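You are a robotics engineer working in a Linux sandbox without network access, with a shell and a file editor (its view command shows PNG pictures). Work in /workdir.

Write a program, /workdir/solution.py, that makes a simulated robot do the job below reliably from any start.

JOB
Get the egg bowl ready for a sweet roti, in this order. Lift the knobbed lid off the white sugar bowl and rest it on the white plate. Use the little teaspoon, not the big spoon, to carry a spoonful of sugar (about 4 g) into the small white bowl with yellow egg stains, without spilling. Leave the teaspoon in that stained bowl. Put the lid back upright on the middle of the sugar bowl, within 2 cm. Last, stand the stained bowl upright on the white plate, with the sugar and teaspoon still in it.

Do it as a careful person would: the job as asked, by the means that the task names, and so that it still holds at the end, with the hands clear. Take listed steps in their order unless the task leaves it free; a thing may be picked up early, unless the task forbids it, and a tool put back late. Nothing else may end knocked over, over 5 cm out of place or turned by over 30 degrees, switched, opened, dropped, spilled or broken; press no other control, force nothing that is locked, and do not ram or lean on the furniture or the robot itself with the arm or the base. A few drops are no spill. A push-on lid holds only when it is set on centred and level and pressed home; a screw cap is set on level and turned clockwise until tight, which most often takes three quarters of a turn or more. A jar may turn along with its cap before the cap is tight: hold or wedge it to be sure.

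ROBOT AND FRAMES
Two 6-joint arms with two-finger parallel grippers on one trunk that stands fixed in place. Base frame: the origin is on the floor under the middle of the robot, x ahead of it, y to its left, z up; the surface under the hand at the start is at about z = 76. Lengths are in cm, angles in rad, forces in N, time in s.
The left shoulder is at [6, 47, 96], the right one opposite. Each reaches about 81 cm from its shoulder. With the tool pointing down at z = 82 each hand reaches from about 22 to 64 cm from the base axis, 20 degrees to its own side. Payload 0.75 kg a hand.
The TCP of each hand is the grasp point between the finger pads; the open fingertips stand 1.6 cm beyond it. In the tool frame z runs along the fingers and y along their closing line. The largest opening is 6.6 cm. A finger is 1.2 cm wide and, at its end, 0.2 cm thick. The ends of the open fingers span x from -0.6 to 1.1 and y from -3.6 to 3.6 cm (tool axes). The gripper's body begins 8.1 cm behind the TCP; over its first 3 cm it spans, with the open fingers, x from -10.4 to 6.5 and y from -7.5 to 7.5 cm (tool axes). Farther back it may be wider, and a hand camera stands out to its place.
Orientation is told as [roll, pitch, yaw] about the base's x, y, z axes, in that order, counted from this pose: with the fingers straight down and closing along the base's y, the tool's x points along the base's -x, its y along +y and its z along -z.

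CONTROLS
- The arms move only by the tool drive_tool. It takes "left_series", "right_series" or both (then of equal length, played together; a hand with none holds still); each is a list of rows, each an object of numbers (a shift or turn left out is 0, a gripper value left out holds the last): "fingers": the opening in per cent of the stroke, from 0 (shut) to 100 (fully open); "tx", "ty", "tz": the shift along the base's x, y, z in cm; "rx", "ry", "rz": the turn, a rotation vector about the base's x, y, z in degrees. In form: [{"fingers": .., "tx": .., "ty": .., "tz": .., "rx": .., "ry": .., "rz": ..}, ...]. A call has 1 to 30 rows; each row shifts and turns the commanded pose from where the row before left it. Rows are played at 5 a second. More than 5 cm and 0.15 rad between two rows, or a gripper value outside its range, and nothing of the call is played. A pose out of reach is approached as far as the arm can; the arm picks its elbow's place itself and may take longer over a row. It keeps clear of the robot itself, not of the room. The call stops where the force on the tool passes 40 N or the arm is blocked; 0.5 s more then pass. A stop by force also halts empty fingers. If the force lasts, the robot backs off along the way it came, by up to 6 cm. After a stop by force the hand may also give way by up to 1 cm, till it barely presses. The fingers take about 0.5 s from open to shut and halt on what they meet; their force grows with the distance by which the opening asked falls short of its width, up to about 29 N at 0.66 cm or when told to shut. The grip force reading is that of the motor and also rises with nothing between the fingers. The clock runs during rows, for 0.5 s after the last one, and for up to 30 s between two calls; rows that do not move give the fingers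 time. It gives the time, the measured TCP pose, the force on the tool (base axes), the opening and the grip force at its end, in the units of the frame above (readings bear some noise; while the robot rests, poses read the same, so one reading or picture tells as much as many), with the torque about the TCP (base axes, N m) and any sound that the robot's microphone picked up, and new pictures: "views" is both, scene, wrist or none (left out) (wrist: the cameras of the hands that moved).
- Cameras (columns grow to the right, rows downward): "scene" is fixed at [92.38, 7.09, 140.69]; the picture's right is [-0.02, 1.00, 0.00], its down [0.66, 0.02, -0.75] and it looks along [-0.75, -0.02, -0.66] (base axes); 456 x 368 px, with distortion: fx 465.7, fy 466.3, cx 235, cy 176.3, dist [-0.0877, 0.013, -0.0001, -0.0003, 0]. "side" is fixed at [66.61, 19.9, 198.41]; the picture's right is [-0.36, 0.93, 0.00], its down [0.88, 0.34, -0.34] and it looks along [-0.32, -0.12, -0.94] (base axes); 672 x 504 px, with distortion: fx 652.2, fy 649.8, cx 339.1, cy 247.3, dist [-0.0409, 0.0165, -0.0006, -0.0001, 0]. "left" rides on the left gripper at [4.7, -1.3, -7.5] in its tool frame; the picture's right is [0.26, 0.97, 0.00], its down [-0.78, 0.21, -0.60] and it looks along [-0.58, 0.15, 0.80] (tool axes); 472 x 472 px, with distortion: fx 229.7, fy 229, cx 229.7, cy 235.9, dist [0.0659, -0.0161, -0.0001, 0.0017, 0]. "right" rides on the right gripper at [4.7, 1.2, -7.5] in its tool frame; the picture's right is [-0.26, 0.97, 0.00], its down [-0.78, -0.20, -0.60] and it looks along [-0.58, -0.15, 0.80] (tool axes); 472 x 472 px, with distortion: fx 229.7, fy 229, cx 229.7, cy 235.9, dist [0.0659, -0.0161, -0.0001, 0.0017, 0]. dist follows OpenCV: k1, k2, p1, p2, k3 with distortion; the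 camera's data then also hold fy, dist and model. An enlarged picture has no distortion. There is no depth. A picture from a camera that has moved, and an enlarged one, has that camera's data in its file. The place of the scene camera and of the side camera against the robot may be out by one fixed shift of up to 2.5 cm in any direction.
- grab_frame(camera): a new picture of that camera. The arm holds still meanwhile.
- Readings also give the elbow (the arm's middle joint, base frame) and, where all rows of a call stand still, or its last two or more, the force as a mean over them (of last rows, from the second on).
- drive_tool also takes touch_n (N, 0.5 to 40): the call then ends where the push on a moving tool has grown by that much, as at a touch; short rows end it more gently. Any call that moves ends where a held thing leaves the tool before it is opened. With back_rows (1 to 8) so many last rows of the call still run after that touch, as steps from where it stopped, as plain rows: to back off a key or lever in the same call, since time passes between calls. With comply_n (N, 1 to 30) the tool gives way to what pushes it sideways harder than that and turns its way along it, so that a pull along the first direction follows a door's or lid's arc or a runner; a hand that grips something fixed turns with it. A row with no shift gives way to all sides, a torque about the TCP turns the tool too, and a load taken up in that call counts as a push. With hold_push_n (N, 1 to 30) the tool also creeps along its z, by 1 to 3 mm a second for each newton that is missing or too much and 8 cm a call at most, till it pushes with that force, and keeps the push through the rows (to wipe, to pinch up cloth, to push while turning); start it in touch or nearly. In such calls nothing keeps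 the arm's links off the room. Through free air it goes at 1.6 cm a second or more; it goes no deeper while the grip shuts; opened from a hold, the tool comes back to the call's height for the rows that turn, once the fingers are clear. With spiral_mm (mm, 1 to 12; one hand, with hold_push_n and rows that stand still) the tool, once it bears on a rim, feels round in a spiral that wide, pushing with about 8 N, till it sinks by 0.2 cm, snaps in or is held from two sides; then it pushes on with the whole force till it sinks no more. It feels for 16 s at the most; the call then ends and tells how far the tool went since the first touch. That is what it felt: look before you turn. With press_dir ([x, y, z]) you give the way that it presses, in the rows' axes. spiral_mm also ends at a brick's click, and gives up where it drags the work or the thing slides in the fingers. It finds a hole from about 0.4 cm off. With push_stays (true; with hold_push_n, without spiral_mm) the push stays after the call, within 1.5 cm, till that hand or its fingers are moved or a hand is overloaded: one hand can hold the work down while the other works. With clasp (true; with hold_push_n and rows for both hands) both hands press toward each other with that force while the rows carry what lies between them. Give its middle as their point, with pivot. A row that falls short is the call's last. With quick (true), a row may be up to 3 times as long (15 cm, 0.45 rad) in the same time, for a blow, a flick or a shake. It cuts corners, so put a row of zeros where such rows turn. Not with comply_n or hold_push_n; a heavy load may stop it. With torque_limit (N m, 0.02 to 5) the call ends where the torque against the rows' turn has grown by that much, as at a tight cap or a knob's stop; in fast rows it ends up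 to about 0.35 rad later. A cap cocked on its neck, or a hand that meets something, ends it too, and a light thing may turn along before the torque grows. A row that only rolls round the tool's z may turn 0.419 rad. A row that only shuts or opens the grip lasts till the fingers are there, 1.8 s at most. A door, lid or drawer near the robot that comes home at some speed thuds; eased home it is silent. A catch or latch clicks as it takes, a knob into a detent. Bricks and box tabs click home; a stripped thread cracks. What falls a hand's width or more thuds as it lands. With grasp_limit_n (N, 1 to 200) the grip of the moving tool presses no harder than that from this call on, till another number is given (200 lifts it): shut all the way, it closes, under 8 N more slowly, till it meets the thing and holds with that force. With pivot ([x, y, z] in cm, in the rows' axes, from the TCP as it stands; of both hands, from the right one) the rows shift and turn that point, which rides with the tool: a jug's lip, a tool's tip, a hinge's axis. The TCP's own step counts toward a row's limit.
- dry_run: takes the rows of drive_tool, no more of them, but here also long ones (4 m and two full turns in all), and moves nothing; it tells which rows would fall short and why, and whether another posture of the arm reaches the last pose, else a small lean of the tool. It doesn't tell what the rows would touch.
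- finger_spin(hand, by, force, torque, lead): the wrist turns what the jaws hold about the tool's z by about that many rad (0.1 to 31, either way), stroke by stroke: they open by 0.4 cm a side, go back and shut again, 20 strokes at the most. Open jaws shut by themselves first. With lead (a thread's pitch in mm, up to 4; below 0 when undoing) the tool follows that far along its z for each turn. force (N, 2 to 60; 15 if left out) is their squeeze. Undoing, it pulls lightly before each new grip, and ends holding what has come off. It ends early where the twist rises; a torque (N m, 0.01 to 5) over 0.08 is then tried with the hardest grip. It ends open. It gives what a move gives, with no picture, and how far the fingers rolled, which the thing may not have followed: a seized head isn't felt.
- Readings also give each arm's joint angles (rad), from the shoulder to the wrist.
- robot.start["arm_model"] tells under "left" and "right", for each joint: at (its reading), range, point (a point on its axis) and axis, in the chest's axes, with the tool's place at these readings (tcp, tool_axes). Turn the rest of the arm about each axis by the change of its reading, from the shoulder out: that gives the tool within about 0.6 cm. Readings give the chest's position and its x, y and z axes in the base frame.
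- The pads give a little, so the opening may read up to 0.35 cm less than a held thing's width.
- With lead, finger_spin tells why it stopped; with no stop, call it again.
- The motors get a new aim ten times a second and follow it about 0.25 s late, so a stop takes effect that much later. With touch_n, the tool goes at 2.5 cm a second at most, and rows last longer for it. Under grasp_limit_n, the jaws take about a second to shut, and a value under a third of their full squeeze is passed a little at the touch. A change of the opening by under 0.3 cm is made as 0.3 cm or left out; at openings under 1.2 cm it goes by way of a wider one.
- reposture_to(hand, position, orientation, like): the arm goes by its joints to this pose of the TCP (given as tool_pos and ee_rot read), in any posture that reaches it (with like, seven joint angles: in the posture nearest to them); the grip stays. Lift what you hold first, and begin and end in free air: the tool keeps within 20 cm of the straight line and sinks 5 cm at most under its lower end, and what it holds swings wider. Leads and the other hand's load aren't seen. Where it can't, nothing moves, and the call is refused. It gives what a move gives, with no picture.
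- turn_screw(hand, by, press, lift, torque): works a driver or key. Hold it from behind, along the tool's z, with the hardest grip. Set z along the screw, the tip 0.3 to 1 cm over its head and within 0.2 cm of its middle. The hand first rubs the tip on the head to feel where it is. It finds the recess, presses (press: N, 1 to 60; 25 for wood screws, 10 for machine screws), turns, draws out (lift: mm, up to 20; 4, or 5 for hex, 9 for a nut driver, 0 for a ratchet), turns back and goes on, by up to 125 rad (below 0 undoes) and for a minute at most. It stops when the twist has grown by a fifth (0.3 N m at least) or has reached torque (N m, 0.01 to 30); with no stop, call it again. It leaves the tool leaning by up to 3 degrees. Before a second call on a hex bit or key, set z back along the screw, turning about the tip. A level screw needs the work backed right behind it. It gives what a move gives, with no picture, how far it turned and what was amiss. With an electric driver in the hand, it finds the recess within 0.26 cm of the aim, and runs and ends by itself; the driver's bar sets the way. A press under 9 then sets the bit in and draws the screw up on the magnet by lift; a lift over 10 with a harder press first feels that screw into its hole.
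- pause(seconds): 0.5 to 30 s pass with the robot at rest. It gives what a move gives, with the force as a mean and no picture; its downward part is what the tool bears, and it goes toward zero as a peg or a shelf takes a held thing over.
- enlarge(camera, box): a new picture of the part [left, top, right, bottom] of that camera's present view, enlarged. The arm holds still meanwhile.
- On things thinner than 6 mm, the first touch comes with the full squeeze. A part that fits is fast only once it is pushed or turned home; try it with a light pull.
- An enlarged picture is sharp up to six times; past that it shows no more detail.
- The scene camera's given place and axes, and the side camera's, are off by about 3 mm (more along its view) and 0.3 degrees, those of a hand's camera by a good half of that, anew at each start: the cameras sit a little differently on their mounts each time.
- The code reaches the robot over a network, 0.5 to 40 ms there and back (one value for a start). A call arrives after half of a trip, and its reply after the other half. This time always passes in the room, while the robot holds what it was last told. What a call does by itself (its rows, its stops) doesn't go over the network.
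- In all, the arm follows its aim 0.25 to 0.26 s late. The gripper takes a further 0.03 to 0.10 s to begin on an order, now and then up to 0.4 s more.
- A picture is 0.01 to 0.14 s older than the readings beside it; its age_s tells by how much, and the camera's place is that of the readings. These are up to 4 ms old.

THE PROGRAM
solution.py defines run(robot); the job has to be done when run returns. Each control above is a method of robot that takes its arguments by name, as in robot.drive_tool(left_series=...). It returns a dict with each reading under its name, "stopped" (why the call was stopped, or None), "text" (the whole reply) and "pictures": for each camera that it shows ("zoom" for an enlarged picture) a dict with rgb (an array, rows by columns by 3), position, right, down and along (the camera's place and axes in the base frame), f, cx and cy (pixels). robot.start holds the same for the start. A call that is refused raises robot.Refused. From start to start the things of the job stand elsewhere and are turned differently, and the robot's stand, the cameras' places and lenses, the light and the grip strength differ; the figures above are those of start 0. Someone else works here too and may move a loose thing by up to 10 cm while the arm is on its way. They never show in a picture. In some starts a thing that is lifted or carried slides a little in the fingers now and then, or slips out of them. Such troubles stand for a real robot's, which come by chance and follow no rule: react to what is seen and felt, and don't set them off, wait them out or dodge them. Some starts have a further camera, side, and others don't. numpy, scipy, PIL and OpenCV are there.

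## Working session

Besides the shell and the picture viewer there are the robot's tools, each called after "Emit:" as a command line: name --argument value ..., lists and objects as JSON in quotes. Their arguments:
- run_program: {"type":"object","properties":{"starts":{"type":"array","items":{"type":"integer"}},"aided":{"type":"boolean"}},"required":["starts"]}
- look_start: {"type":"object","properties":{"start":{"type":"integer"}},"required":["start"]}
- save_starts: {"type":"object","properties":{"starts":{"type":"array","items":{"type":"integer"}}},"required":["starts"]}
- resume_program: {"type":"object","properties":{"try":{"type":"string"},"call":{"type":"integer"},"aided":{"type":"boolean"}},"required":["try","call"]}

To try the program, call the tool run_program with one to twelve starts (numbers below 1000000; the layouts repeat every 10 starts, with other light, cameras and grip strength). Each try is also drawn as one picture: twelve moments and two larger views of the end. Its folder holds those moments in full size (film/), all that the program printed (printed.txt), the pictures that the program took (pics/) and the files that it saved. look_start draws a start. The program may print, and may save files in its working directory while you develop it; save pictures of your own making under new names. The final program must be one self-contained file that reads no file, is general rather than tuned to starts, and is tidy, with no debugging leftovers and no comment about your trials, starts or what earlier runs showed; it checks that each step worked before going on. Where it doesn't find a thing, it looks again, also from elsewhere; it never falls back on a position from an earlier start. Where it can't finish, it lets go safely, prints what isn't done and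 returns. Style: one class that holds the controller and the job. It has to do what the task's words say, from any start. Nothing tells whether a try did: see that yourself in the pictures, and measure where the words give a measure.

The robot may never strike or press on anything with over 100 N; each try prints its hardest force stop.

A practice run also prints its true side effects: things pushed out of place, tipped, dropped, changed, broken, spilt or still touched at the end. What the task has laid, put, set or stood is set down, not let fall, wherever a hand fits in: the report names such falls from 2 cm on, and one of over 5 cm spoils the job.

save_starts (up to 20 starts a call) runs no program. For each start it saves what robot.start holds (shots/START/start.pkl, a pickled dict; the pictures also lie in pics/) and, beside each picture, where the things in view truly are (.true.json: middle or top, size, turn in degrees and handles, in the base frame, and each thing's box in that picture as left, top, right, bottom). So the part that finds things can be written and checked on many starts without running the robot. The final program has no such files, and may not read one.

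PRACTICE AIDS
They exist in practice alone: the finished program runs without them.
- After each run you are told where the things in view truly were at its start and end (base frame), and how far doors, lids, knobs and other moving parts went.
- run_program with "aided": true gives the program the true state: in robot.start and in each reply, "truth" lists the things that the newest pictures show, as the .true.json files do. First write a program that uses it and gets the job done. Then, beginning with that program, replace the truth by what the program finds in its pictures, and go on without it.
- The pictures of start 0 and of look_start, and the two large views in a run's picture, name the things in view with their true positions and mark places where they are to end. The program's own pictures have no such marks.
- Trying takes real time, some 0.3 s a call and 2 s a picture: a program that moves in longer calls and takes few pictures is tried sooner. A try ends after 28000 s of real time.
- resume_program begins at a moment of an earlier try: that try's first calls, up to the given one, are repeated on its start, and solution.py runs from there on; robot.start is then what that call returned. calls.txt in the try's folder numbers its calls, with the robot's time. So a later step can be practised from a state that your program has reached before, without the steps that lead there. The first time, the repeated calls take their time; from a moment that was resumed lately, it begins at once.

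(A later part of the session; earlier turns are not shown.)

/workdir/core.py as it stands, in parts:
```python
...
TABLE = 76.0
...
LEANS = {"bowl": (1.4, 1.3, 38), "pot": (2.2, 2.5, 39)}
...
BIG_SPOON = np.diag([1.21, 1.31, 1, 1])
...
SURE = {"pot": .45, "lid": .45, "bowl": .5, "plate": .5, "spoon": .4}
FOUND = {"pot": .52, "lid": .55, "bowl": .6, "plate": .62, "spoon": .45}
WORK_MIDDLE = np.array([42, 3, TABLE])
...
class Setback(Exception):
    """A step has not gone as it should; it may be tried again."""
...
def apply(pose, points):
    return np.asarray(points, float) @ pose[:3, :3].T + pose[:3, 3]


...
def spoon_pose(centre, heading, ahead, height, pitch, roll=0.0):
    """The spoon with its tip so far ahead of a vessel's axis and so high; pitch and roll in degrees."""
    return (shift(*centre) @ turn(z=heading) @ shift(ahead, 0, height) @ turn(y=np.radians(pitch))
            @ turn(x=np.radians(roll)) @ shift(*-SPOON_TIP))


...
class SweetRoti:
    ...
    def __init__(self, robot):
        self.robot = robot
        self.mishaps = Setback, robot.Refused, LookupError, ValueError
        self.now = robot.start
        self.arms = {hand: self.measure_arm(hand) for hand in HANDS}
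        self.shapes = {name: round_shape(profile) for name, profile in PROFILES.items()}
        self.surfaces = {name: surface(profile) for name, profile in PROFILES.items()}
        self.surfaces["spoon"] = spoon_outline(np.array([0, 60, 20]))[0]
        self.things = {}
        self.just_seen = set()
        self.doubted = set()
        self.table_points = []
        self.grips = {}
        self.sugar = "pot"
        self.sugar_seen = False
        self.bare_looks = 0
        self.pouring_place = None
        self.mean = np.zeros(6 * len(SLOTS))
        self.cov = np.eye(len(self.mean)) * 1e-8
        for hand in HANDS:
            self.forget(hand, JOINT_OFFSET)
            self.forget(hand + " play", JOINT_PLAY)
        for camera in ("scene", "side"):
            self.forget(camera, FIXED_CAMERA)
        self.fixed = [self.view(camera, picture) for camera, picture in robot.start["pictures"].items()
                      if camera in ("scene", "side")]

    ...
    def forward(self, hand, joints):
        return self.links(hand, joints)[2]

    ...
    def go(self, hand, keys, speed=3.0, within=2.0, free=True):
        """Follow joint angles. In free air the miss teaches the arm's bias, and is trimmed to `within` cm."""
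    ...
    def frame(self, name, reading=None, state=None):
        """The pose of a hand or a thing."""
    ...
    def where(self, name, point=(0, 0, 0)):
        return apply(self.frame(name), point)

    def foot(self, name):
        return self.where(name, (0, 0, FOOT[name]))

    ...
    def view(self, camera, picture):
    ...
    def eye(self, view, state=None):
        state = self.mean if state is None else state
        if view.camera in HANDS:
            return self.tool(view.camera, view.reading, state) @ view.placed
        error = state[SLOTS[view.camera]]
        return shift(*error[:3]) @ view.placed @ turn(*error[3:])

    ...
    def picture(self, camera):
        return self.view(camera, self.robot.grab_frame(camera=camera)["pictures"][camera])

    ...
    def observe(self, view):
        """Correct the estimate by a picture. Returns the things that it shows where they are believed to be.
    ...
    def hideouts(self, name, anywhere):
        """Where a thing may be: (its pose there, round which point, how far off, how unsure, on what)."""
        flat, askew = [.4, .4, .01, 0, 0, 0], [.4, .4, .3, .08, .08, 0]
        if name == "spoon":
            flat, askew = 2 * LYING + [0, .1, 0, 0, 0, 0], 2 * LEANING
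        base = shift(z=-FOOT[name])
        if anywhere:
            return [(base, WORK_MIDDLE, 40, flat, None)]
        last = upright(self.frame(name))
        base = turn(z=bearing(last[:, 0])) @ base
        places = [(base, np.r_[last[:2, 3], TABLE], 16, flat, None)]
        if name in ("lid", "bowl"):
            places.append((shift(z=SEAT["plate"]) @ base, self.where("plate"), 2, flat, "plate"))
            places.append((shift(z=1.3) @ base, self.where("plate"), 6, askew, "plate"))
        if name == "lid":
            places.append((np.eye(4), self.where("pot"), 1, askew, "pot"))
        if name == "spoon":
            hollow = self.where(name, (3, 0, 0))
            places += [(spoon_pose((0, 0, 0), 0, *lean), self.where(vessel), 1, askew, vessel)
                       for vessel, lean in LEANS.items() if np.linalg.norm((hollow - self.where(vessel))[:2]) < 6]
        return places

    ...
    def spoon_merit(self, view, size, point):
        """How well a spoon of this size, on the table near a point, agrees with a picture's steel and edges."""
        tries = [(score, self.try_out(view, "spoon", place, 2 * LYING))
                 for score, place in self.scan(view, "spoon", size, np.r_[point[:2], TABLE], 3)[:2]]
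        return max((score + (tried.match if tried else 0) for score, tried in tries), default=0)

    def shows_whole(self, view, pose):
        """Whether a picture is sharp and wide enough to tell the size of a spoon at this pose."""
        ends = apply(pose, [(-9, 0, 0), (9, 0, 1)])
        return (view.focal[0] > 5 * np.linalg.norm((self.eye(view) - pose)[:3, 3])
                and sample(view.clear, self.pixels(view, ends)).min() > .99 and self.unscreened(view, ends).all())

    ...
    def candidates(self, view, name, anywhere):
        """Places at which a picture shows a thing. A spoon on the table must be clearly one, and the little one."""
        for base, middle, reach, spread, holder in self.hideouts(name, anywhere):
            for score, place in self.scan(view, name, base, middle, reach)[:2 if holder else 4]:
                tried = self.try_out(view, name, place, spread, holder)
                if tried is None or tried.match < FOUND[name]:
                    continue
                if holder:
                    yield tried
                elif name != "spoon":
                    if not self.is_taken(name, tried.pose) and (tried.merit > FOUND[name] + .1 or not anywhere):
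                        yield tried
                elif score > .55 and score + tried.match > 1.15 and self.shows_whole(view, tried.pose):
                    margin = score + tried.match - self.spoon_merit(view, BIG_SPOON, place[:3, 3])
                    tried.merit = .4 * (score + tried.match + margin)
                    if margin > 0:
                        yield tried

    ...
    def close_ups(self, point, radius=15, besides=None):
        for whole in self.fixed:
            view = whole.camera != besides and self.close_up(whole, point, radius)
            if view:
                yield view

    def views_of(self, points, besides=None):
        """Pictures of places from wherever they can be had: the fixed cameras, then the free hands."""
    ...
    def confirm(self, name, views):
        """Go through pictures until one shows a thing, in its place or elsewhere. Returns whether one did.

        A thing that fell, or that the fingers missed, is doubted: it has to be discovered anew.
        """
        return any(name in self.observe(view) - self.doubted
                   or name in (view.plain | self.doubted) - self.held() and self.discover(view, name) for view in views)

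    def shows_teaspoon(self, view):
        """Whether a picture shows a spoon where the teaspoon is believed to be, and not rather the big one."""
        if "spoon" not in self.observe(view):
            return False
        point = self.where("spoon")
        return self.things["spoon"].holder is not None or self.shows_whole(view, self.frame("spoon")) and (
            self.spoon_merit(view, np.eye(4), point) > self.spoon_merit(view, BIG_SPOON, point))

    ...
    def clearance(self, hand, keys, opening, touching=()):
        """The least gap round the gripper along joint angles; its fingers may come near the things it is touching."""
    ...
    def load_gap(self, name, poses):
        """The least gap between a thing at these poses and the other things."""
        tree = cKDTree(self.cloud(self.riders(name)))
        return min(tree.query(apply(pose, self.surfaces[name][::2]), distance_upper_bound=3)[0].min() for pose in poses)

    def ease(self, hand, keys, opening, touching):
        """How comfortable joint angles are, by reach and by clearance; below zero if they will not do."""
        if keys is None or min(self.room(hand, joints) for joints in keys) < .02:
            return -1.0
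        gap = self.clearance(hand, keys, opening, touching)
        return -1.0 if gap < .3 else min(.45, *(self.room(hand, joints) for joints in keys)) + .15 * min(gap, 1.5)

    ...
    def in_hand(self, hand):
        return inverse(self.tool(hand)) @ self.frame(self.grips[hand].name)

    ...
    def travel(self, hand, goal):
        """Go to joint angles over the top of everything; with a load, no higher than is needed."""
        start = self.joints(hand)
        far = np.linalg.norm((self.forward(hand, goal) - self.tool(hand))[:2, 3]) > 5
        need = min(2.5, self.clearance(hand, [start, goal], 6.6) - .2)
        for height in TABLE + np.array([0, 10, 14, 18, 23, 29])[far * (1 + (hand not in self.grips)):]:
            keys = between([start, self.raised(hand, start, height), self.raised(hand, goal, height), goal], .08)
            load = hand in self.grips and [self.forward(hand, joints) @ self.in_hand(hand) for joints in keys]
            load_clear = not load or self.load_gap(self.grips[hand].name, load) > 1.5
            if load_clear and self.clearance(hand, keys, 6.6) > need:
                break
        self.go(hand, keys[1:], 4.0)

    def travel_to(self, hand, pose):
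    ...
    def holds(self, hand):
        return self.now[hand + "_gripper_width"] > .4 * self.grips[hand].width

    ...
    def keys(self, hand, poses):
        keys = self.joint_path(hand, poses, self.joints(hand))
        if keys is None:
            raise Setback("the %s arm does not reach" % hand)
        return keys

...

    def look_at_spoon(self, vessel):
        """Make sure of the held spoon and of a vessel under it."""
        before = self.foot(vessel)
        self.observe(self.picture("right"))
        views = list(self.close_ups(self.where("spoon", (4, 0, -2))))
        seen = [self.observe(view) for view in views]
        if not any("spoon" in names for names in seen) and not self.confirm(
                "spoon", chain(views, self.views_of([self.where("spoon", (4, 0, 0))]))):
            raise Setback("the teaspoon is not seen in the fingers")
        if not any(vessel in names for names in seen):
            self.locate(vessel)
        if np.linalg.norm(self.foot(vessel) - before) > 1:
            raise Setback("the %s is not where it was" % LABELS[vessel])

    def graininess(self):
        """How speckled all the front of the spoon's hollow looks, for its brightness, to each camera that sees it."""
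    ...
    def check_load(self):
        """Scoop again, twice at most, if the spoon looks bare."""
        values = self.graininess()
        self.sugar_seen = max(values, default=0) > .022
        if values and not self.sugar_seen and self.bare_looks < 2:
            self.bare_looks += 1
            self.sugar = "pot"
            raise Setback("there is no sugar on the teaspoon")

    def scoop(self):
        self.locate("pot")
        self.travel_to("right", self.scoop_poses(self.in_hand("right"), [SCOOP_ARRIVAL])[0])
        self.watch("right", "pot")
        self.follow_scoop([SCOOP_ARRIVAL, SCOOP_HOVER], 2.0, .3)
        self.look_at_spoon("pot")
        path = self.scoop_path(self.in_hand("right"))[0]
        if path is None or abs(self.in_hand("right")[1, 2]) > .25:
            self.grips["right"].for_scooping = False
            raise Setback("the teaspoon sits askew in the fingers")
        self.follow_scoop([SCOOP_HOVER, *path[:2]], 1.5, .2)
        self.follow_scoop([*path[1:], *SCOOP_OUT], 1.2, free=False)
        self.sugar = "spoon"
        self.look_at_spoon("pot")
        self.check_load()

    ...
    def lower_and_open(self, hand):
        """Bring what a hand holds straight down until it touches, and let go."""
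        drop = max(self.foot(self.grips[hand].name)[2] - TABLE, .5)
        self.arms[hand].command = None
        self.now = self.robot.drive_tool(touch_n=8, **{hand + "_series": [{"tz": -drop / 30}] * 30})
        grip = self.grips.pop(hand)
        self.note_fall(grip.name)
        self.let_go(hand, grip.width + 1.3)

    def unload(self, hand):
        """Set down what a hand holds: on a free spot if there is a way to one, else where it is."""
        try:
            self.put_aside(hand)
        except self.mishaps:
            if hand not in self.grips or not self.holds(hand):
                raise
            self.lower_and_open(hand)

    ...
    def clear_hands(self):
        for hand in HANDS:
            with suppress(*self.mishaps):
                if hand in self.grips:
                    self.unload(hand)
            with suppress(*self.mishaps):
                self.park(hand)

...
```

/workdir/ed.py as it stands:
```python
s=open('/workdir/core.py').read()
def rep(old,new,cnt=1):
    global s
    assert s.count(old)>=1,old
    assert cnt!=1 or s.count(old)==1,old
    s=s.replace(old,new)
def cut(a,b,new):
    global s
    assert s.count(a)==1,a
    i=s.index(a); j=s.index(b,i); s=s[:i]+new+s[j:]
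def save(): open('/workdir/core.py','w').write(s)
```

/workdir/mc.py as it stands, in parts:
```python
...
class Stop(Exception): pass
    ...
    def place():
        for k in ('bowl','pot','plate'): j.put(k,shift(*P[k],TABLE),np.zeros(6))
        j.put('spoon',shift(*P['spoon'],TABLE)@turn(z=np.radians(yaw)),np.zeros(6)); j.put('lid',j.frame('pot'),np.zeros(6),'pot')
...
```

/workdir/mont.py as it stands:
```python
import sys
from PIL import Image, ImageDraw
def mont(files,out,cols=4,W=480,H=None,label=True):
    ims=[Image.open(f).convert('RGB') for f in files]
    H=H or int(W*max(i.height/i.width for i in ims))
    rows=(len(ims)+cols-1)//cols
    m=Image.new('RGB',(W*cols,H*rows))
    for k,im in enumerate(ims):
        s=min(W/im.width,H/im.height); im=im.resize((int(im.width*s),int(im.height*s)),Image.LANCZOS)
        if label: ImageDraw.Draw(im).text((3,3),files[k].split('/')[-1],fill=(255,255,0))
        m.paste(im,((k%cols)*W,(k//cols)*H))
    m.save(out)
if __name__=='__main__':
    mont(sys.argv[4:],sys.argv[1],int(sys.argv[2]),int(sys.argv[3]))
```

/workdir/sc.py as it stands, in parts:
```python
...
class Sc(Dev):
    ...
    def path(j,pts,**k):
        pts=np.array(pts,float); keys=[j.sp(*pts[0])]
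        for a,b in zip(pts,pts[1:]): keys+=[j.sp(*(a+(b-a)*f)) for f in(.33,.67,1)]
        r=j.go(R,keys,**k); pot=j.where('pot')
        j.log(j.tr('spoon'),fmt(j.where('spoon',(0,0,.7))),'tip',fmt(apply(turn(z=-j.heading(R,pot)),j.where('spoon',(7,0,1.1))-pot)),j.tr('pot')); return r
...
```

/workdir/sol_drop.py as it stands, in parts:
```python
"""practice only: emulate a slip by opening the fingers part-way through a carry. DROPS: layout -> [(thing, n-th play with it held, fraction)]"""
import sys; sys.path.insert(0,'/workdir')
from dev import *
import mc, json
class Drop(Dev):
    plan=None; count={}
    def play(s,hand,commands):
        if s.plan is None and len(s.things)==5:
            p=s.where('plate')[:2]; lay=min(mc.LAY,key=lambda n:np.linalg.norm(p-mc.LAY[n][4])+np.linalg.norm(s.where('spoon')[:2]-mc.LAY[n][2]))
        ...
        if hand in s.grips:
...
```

```bash
cd /workdir && cp core.py solution.py; for s in 78 75; do echo "== $s"; awk '/FORCED/{f=1} f' runs/065_start$s/log.txt | grep -E "FORCED|FIND|cand|merit|SETBACK|PRINT|> (pick|take|turn|scoop)" | sed -E 's/ +/ /g' | cut -c1-130 | head -24; done; echo == 74; grep -E "FORCED|SETBACK|PRINT|> pick|FIND.*True" runs/065_start74/log.txt | awk '$1>60' | sed -E 's/ +/ /g' | cut -c1-130 | head -24
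```

```text
== 78
== 75
 38.8 FORCED DROP lid foot [42.6,-4.3,84.0]
 41.3 SETBACK set_down forced drop
 41.3 PRINT Setback: forced drop.
 56.1 cand 0.56 0.56 [38.5,0.6,70.2] None
 56.1 cand 0.58 0.58 [43.4,-9.6,75.8] pot
 56.1 FIND 18 scene lid True 0.99/1.0 0.56/1.0 0.55/1.0 0.29/1.0 0.58/1.0 [43.2,-9.8,81.5] pot
 56.1 > pick left lid [0.91] 0.0
 79.4 SETBACK pick the fingers missed the lid
 79.4 PRINT Setback: the fingers missed the lid.
 88.3 cand 0.58 0.58 [38.5,0.6,70.2] None
 88.3 FIND 28 scene lid True 0.58/1.0 0.99/1.0 0.25/1.0 0.53/1.0 [38.5,0.6,76.0] None
 88.3 > pick left lid [0.59] 0.0
 94.3 SETBACK pick the lid is not where it was
 94.3 PRINT Setback: the lid is not where it was.
 103.0 > pick left lid [0.8] 0.0
 109.1 SETBACK pick the lid is not where it was
 109.1 PRINT Setback: the lid is not where it was.
 117.7 cand 0.55 0.55 [43.4,-9.6,75.8] pot
 117.7 FIND 37 scene lid True 0.52/1.0 0.34/1.0 0.66/1.0 0.55/0.2 0.50/0.2 0.55/1.0 [43.1,-9.8,81.5] pot
 117.7 > pick left lid [0.91] 0.0
 141.1 SETBACK pick the fingers missed the lid
 141.1 PRINT Setback: the fingers missed the lid.
 149.9 cand 0.56 0.56 [43.3,-9.5,75.8] pot
 149.9 FIND 46 scene lid True 0.54/1.0 0.25/1.0 0.56/1.0 [43.2,-9.8,81.5] pot
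== 74
 64.8 > pick right spoon [-0.6,0.0,0.0,0.0] 0
 97.1 FORCED DROP spoon foot [34.5,-4.8,77.5]
 99.4 SETBACK turn_spoon forced drop
 99.4 PRINT Setback: forced drop.
 114.9 FIND 35 scene spoon True 0.55/1.0 0.49/1.0 0.32/1.0 0.40/1.0 [34.7,-4.7,76.0] None
 114.9 > pick right spoon [-2.8,0.0,0.0,0.0] 0
 164.7 > pick right spoon [-2.8,0.73]
 192.4 FORCED DROP spoonS foot [40.7,-11.2,87.3]
 194.9 SETBACK scoop forced drop
 194.9 PRINT Setback: forced drop.
 271.8 FIND 83 side spoon True 0.56/1.0 0.58/1.0 0.28/1.0 0.16/1.0 [52.6,-15.6,76.0] None
 446.3 SETBACK regroup the teaspoon was not found
 446.3 PRINT Setback: the teaspoon was not found.
 562.4 FIND 162 right spoon True 0.37/1.0 0.28/1.0 0.60/1.0 0.47/1.0 [56.2,-14.0,76.0] None
 660.4 SETBACK add_sugar the teaspoon was not found
 660.4 PRINT Setback: the teaspoon was not found.
 870.3 SETBACK add_sugar the teaspoon was not found
 870.3 PRINT Setback: the teaspoon was not found.
 880.7 FIND 252 side spoon True 0.52/1.0 0.54/0.9 0.44/0.9 0.52/1.0 [52.7,-15.9,76.0] None
1022.2 FIND 296 right spoon True 0.61/1.0 0.39/1.0 0.45/1.0 [56.4,-14.0,76.0] None
1036.8 > pick right spoon [-0.6,0.3,0.0,0.2] 0
1083.2 SETBACK turn_spoon the teaspoon slipped out
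1083.2 PRINT Setback: the teaspoon slipped out.
1083.2 PRINT Stopped because the teaspoon slipped out. Not done: carry a spoonful of sugar into the egg bowl and leave the teaspoo
```

```bash
cd /workdir && echo == 78; grep -E "DROPS|FORCED|SETBACK|PRINT|> (pick|take|turn|scoop|put_a|lower|regroup)|FIND|HELD" runs/065_start78/log.txt | awk '$1>8' | sed -E 's/ +/ /g' | cut -c1-125 | head -32; ls runs/065_start75 | grep -E "o0(18|28)"; ls runs/065_start74 | grep -E "o0(6[0-9]|7[0-5])" | tr '\n' ' '; awk '$1>192 && $1<225' runs/065_start74/log.txt | grep -E "obs|FIND|cand" | sed -E 's/ +/ /g' | cut -c1-140 | head -8
```

```text
== 78
 9.9 FIND 2 scene bowl True 0.72/1.0 0.42/1.0 0.50/1.0 0.44/1.0 [49.9,-0.6,76.0] None
 9.9 FIND 4 scene plate True 0.94/1.0 0.93/1.0 0.43/1.0 0.93/1.0 [41.4,17.7,76.0] None
 9.9 FIND 6 scene pot True 0.71/1.0 0.20/1.0 0.34/1.0 0.51/1.0 [43.7,-13.8,76.0] None
 9.9 FIND 8 scene spoon True 0.64/1.0 0.68/1.0 0.37/1.0 0.38/1.0 [32.8,-7.2,76.0] None
 9.9 > pick left lid [0.91] 0.0
 9.9 DROPS 8 [['spoon', 1, 0.7]]
 40.0 HELD lid IN[1.4,-0.5,1.3]
 65.8 > take_spoon
 65.8 > pick right spoon [-2.8,0.73]
 97.8 HELD spoon IN[-1.2,-0.2,3.4]
 99.3 > scoop
 120.9 SETBACK scoop the teaspoon is not seen in the fingers
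 120.9 PRINT Setback: the teaspoon is not seen in the fingers.
 120.9 > regroup
 129.1 > scoop
 144.7 SETBACK scoop the teaspoon is not seen in the fingers
 144.7 PRINT Setback: the teaspoon is not seen in the fingers.
 144.7 > regroup
 152.8 > scoop
 168.5 SETBACK scoop the teaspoon is not seen in the fingers
 168.5 PRINT Setback: the teaspoon is not seen in the fingers.
 168.5 > regroup
 176.6 > scoop
 192.2 SETBACK scoop the teaspoon is not seen in the fingers
 192.2 PRINT Setback: the teaspoon is not seen in the fingers.
 192.2 > regroup
 200.3 > scoop
 215.8 SETBACK scoop the teaspoon is not seen in the fingers
 215.8 PRINT Setback: the teaspoon is not seen in the fingers.
 215.8 > regroup
 223.9 > scoop
 239.1 SETBACK scoop the teaspoon is not seen in the fingers
o018_find_lid.jpg
o028_find_lid.jpg
o060_right.jpg o061_find_spoon.jpg o062_left.jpg o063_find_spoon.jpg o064_right.jpg o065_find_spoon.jpg o066_left.jpg o067_find_spoon.jpg o068_scene.jpg o069_find_spoon.jpg o070_side.jpg o071_find_spoon.jpg o072_scene.jpg o073_find_spoon.jpg o074_side.jpg o075_find_spoon.jpg  203.5 obs 52 scene bowl 0.90/98 plate 0.97/25 pot 0.85/161 spoon 0.51/78 n2 | lid[-0.3,-0.1,0.0] plate[-0.4,-0.1,0.0] spoon[-5.3,-3.7,-4.1]
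 203.5 FIND 53 scene spoon False 0.49/0.9 0.40/1.0 0.31/1.0 0.39/1.0 
 203.5 obs 54 side bowl 0.94/77 plate 0.95/32 lid 0.94/28 pot 0.75/209 n2 | lid[-0.3,-0.1,0.0] plate[-0.4,-0.1,0.0] spoon[-5.3,-3.7,-4.1]t0/
 203.5 FIND 55 side spoon False 0.47/1.0 0.56/0.9 0.57/0.9 0.18/1.0 
 211.0 obs 56 right bowl 0.84/99 -plate 0.95/8 pot 0.74/184 n3 | lid[-0.3,-0.1,0.0] plate[-0.4,-0.1,0.0] spoon[-5.3,-3.7,-4.1]t0/37 pot[-0.5
 211.0 FIND 57 right spoon False 0.38/1.0 0.22/1.0 0.25/1.0 0.24/1.0 
 223.4 obs 58 left bowl 0.80/107 pot 0.77/146 n3 | lid[-0.2,-0.2,0.0] plate[-0.3,-0.1,0.0] spoon[-5.2,-3.7,-4.1]t0/37 pot[-0.5,-0.3,0.0] bow
 223.4 FIND 59 left spoon False 0.27/1.0 0.05/1.0 0.02/1.0 0.27/1.0 
```

```bash
cd /workdir && grep -E "cand|merit|obs|grip" runs/065_start78/log.txt | awk '$1<121' | grep -E "spoon|cand|merit|grip r" | sed -E 's/ +/ /g; s/(lid|plate|pot|bowl)\[[^]]*\](t[0-9/]*)? ?//g' | cut -c1-120 | awk '$1<10 || $1>60' | head -34; ls runs/065_start78/o0[0-4]*.jpg | xargs -n1 basename | tr '\n' ' '
```

```text
 9.9 cand 0.72 0.72 [52.0,0.2,76.0] None
 9.9 cand 0.94 0.94 [41.3,17.7,76.0] None
 9.9 cand 0.93 0.93 [39.2,15.3,76.0] None
 9.9 cand 0.93 0.93 [38.6,17.2,76.0] None
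 9.9 cand 0.76 0.76 [43.8,-13.7,76.0] None
 9.9 merit scene BIG 1.06 [33.0,-7.7,76.0]
 9.9 cand 0.64 0.60 [33.0,-7.6,76.0] None
 9.9 merit scene BIG 1.06 [32.4,-6.9,76.0]
 9.9 cand 0.68 0.57 [32.5,-6.9,76.0] None
 9.9 obs 9 side bowl 0.89/47 plate 0.95/29 lid 0.77/94 pot 0.90/133 spoon 0.59/140 n1 | spoon[0.5,0.9,0.0]t6/0 r-6
 9.9 merit side tea 1.30 [32.7,-7.5,76.0]
 9.9 merit side BIG 1.11 [32.7,-7.5,76.0]
 9.9 obs 10 scene bowl 0.80/134 plate 0.90/76 lid 0.84/95 pot 0.69/79 spoon 0.69/149 n1 | spoon[0.6,0.9,0.0]t6/0 r-6
 9.9 obs 11 scene bowl 0.84/68 plate 0.83/76 spoon 0.71/98 n1 | spoon[0.7,1.0,-0.0]t6/0 r-6
 9.9 obs 12 scene bowl 0.85/133 plate 0.84/27 lid 0.87/94 pot 0.66/76 spoon 0.71/149 n1 | spoon[0.6,0.9,0.0]t6/0 r-6
 65.8 obs 23 left bowl 0.71/89 plate 0.65/43 lid 0.79/75 -pot 0.44/38 n1 | spoon[0.1,-0.0,0.1]t10/0 r-10
 65.8 obs 24 scene bowl 0.87/69 plate 0.74/69 lid 0.77/110 spoon 0.78/100 n1 | spoon[0.2,-0.1,0.1]t11/0 r-11
 65.8 obs 25 scene bowl 0.86/71 plate 0.76/69 lid 0.80/110 spoon 0.77/99 n1 | spoon[0.2,-0.1,0.1]t10/0 r-10
 65.8 obs 26 scene bowl 0.79/133 plate 0.83/69 lid 0.81/110 pot 0.79/160 spoon 0.67/151 n1 | spoon[0.2,-0.1,0.1]t10/0 r-
 65.8 obs 27 scene bowl 0.84/109 plate 0.87/53 lid 0.84/110 pot 0.82/160 spoon 0.64/151 n1 | spoon[0.2,-0.1,0.1]t10/0 r-
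 65.8 obs 28 scene bowl 0.85/109 plate 0.87/53 lid 0.84/110 pot 0.83/160 spoon 0.64/151 n1 | spoon[0.2,-0.1,0.1]t9/0 r-9
 75.8 obs 29 right bowl 0.85/88 plate 0.80/55 lid 0.85/112 pot 0.84/122 spoon 0.55/140 n2 | spoon[0.4,-0.1,0.1]t10/0 r-1
 82.8 obs 30 right -bowl 0.41/30 pot 0.54/93 spoon 0.61/125 n1 | spoon[0.5,-0.2,0.1]t9/0 r-9
 84.7 grip r 2.0 2.03
 87.3 obs 31 right -bowl 0.68/2 n1 | spoon[0.5,-0.2,0.1]t9/0 r-9
 87.3 obs 32 scene | spoon[0.5,-0.2,0.1]t9/0 r-9
 87.3 obs 33 side bowl 0.96/44 plate 0.99/27 lid 0.98/16 pot 0.85/211 spoon 0.53/122 n2 | spoon[0.4,-0.2,0.1]t7/0 r-7
 90.0 obs 34 right n1 | spoon[0.4,-0.2,0.1]t7/0 r-7
 90.0 obs 35 scene | spoon[0.4,-0.2,0.1]t7/0 r-7
 90.0 obs 36 side bowl 0.95/45 plate 0.99/27 -lid 0.99/15 pot 0.86/210 spoon 0.53/104 n2 | spoon[0.4,-0.2,0.1]t6/0 r-6
 97.8 grip r 0 0.62
 99.3 obs 37 scene | spoon[0.3,-0.2,0.1]t7/0 r-7
 99.3 obs 38 side bowl 0.97/74 pot 0.84/210 spoon 0.54/93 n1 | spoon[0.3,-0.2,0.1]t4/0 r-4
 108.6 obs 39 right -bowl 0.96/3 plate 0.52/41 lid 0.79/44 pot 0.66/69 n1 | spoon[0.3,0.1,0.0]t5/7 r0
o001_scene.jpg o002_find_bowl.jpg o003_scene.jpg o004_find_plate.jpg o005_scene.jpg o006_find_pot.jpg o007_scene.jpg o008_find_spoon.jpg o009_side.jpg o010_scene.jpg o011_scene.jpg o012_scene.jpg o013_left.jpg o014_left.jpg o015_left.jpg o016_left.jpg o017_left.jpg o018_scene.jpg o019_left.jpg o020_scene.jpg o021_scene.jpg o022_side.jpg o023_left.jpg o024_scene.jpg o025_scene.jpg o026_scene.jpg o027_scene.jpg o028_scene.jpg o029_right.jpg o030_right.jpg o031_right.jpg o032_scene.jpg o033_side.jpg o034_right.jpg o035_scene.jpg o036_side.jpg o037_scene.jpg o038_side.jpg o039_right.jpg o040_right.jpg o041_scene.jpg o042_side.jpg o043_scene.jpg o044_side.jpg o045_scene.jpg o046_side.jpg o047_left.jpg o048_scene.jpg o049_scene.jpg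 
```

```bash
cd /workdir && d=runs/065_start78; python3 mont.py /tmp/m.png 3 430 $d/o008_find_spoon.jpg $d/o009_side.jpg $d/o029_right.jpg $d/o031_right.jpg $d/o034_right.jpg $d/o042_side.jpg
```

```text
(no output)
```

View /tmp/m.png

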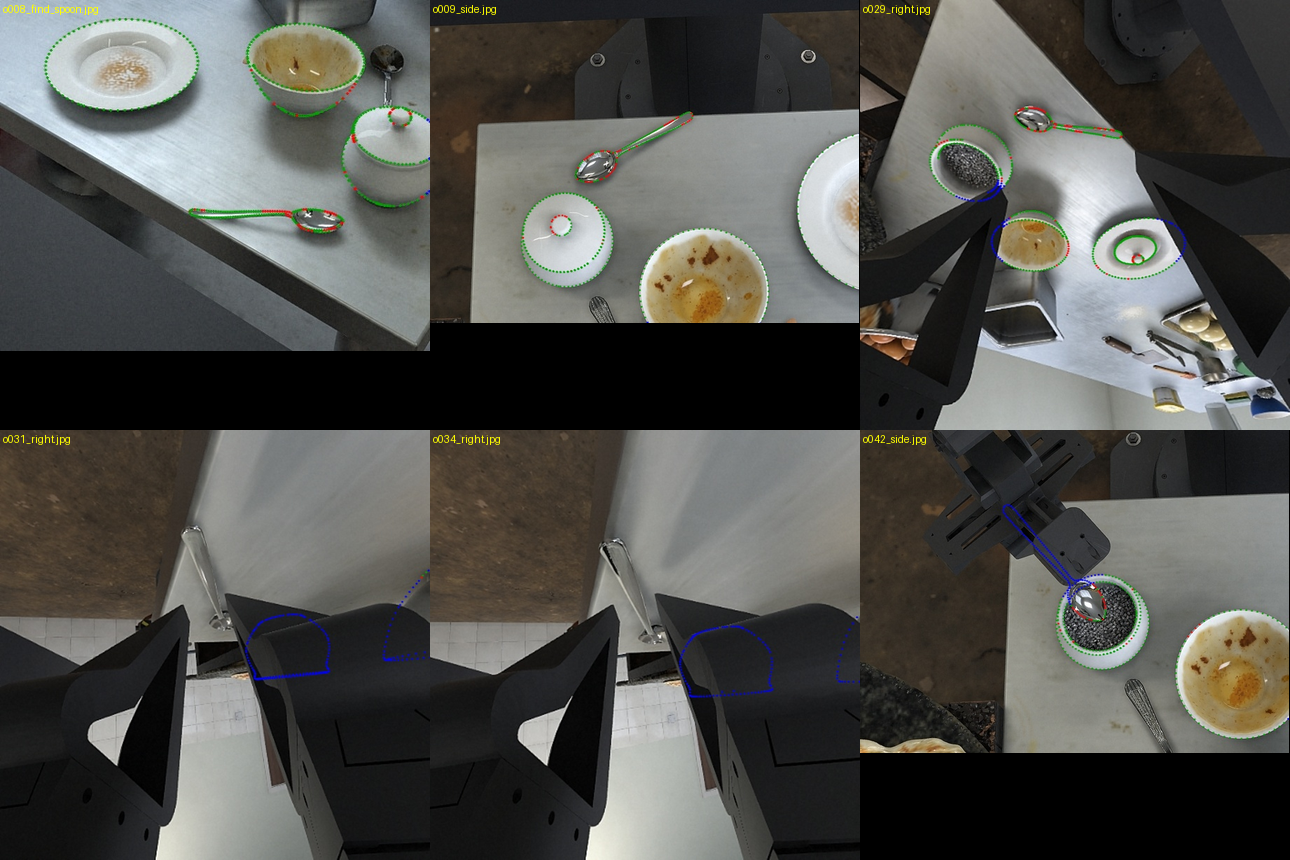

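```bash
cd /workdir; awk '$1>108 && $1<122' runs/065_start78/log.txt | sed -E 's/ +/ /g; s/(lid|plate|pot|bowl)\[[^]]*\](t[0-9/]*)? ?//g' | cut -c1-120 | grep -v "go r"; python3 mont.py /tmp/m.png 4 330 runs/065_start78/o047_left.jpg runs/065_start74/o052_scene.jpg runs/065_start74/o054_side.jpg runs/065_start75/o028_find_lid.jpg
```

```text
 108.6 obs 39 right -bowl 0.96/3 plate 0.52/41 lid 0.79/44 pot 0.66/69 n1 | spoon[0.3,0.1,0.0]t5/7 r0
 113.7 obs 40 right pot 0.54/60 n1 | spoon[0.4,0.1,-0.1]t35/36 r1
 113.7 obs 41 scene bowl 0.86/133 -plate 0.90/7 pot 0.76/155 n1 | spoon[0.4,0.1,-0.2]t35/36 r0
 113.7 obs 42 side bowl 0.88/55 pot 0.84/185 -spoon 0.36/34 n2 | spoon[0.3,-0.0,-0.2]t37/36 r0
 113.7 obs 43 scene bowl 0.86/133 -plate 0.92/7 pot 0.76/156 n1 | spoon[0.3,-0.0,-0.2]t37/36 r0
 113.7 obs 44 side bowl 0.89/55 pot 0.85/187 -spoon 0.38/33 n2 | spoon[0.3,-0.0,-0.2]t37/36 r0
 113.7 obs 45 scene bowl 0.84/133 plate 0.78/34 lid 0.97/32 pot 0.77/155 n1 | spoon[0.3,-0.0,-0.2]t37/36 r0
 113.7 obs 46 side bowl 0.94/75 pot 0.81/188 -spoon 0.37/35 n2 | spoon[0.3,-0.0,-0.2]t36/36 r0
 120.9 go l [33.8,2.2,104.2] err [-0.01,-0.08,0.08] F [-8.0,16.0,-4.0] w 6.59 dt 7 
 120.9 obs 47 left bowl 0.93/107 plate 0.79/21 pot 0.71/153 -spoon 0.31/101 n2 | spoon[0.3,0.0,0.1]t36/36 r0
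 120.9 SETBACK scoop the teaspoon is not seen in the fingers
 120.9 PRINT Setback: the teaspoon is not seen in the fingers.
 120.9 > regroup
```

View /tmp/m.png

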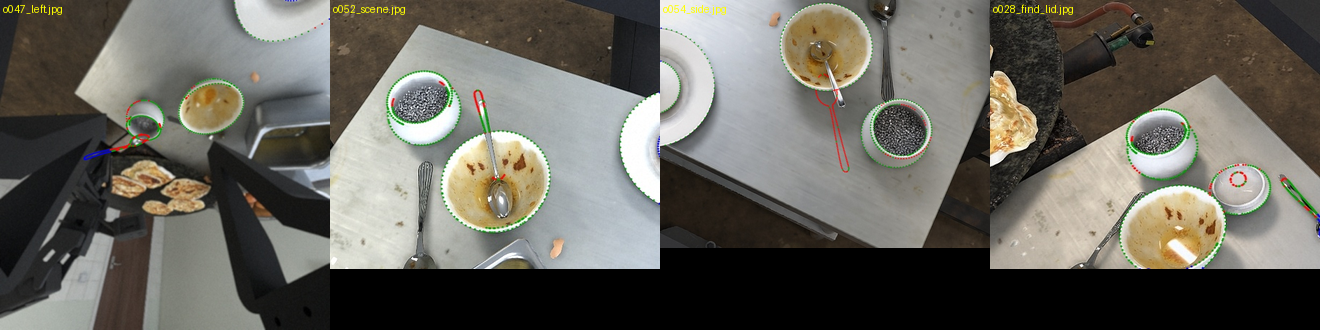

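```bash
cd /workdir && cat > /tmp/e4.py <<'EOF'
import sys; sys.path.insert(0,'/workdir')
from ed import *
rep('''            hollow = self.where(name, (3, 0, 0))
            places += [(spoon_pose((0, 0, 0), 0, *lean), self.where(vessel), 1, askew, vessel)
                       for vessel, lean in LEANS.items() if np.linalg.norm((hollow - self.where(vessel))[:2]) < 6]''',
'''            places += [(spoon_pose((0, 0, 0), 0, *lean), self.where(vessel), 1, askew, vessel)
                       for vessel, lean in LEANS.items() if np.linalg.norm((last - self.frame(vessel))[:2, 3]) < 16]''')
rep('''    def shows_whole(self, view, pose):''','''    def littleness(self, view, point, merit):
        """By how much the teaspoon's merit near a point beats the big spoon's, in this picture and in all so far."""
        self.size_votes.append((point, merit - self.spoon_merit(view, BIG_SPOON, point)))
        votes = [vote for place, vote in self.size_votes if np.linalg.norm(place - point) < 5]
        return min(votes[-1], sum(votes))

    def shows_whole(self, view, pose):''')
rep('''margin = score + tried.match - self.spoon_merit(view, BIG_SPOON, place[:3, 3])''','''margin = self.littleness(view, place[:3, 3], score + tried.match)''')
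rep('''            self.spoon_merit(view, np.eye(4), point) > self.spoon_merit(view, BIG_SPOON, point))''',
'''            self.littleness(view, point, self.spoon_merit(view, np.eye(4), point)) > 0)''')
rep('''        self.table_points = []
''','''        self.size_votes = []
        self.table_points = []
''')
rep('FOUND = {"pot": .52, "lid": .55,','FOUND = {"pot": .52, "lid": .62,')
cut('    def look_at_spoon(self, vessel):','        if not any(vessel in names','''    def look_at_spoon(self, vessel):
        """Make sure of the held spoon and of a vessel under it.

        Where every camera fails to make out the spoon, the grip tells its place, unless a picture speaks against it.
        """
        before = self.foot(vessel)
        self.observe(self.picture("right"))
        views = list(self.close_ups(self.where("spoon", (4, 0, -2))))
        seen = [self.observe(view) for view in views]
        shown = any("spoon" in names for names in seen) or self.confirm(
            "spoon", chain(views, self.views_of([self.where("spoon", (4, 0, 0))])))
        if not shown and self.sugar == "pot" and any("spoon" in view.missing for view in views):
            self.grips["right"].for_scooping = False
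            raise Setback("the teaspoon has shifted in the fingers")
''')
rep('''        values = self.graininess()
        self.sugar_seen = max(values, default=0) > .022
        if values and not self.sugar_seen and self.bare_looks < 2:
            self.bare_looks += 1
            self.sugar = "pot"
            raise Setback("there is no sugar on the teaspoon")''','''        values = self.graininess()
        if values:
            self.sugar_seen = max(values) > .022
            if not self.sugar_seen and self.bare_looks < 2:
                self.bare_looks += 1
                self.sugar = "pot"
                raise Setback("there is no sugar on the teaspoon")''')
rep('''        self.sugar = "spoon"
        self.look_at_spoon("pot")''','''        self.sugar, self.sugar_seen = "spoon", False
        self.look_at_spoon("pot")''')
rep('''            load = hand in self.grips and [self.forward(hand, joints) @ self.in_hand(hand) for joints in keys]
            load_clear = not load or self.load_gap(self.grips[hand].name, load) > 1.5
            if load_clear and self.clearance(hand, keys, 6.6) > need:
                break
        self.go(hand, keys[1:], 4.0)
''','''            if self.clearance(hand, keys, 6.6) > need and (hand not in self.grips or self.load_passes(hand, keys)):
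                break
        self.go(hand, keys[1:], 4.0)
''')
rep('''    def ease(self, hand, keys, opening, touching):''','''    def load_passes(self, hand, keys):
        """Whether what a hand holds stays clear of the table and the other things along joint angles."""
        name, poses = self.grips[hand].name, [self.forward(hand, joints) @ self.in_hand(hand) for joints in keys]
        lowest = min(apply(pose, self.surfaces[name])[:, 2].min() for pose in poses)
        return min(lowest - TABLE, self.load_gap(name, poses)) > 1.5

    def ease(self, hand, keys, opening, touching):''')
rep('''        drop = max(self.foot(self.grips[hand].name)[2] - TABLE, .5)
        self.arms[hand].command = None
        self.now = self.robot.drive_tool(touch_n=8, **{hand + "_series": [{"tz": -drop / 30}] * 30})
''','''        if self.holds(hand):
            drop = max(self.foot(self.grips[hand].name)[2] - TABLE, .5)
            self.arms[hand].command = None
            self.now = self.robot.drive_tool(touch_n=8, **{hand + "_series": [{"tz": -drop / 30}] * 30})
''')
rep('''            if hand not in self.grips or not self.holds(hand):
                raise
            self.lower_and_open(hand)''','''            if hand in self.grips:
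                self.lower_and_open(hand)''')
save()
EOF
python3 /tmp/e4.py && python3 -c "import core" && awk 'length>120{print FILENAME":"NR": "length}' core.py; cat > drops.json <<'EOF'
{"8":[["spoon",1,0.7]],"4":[["spoonS",2,0.5]],"7":[["spoon",1,0.6],["spoonS",2,0.6]],"9":[["spoonS",1,1.0],["lid",1,0.3]],"6":[["spoonS",2,0.7]],"5":[["spoonS",2,0.6]]}
EOF
cp sol_drop.py solution.py
```

```text
(no output)
```

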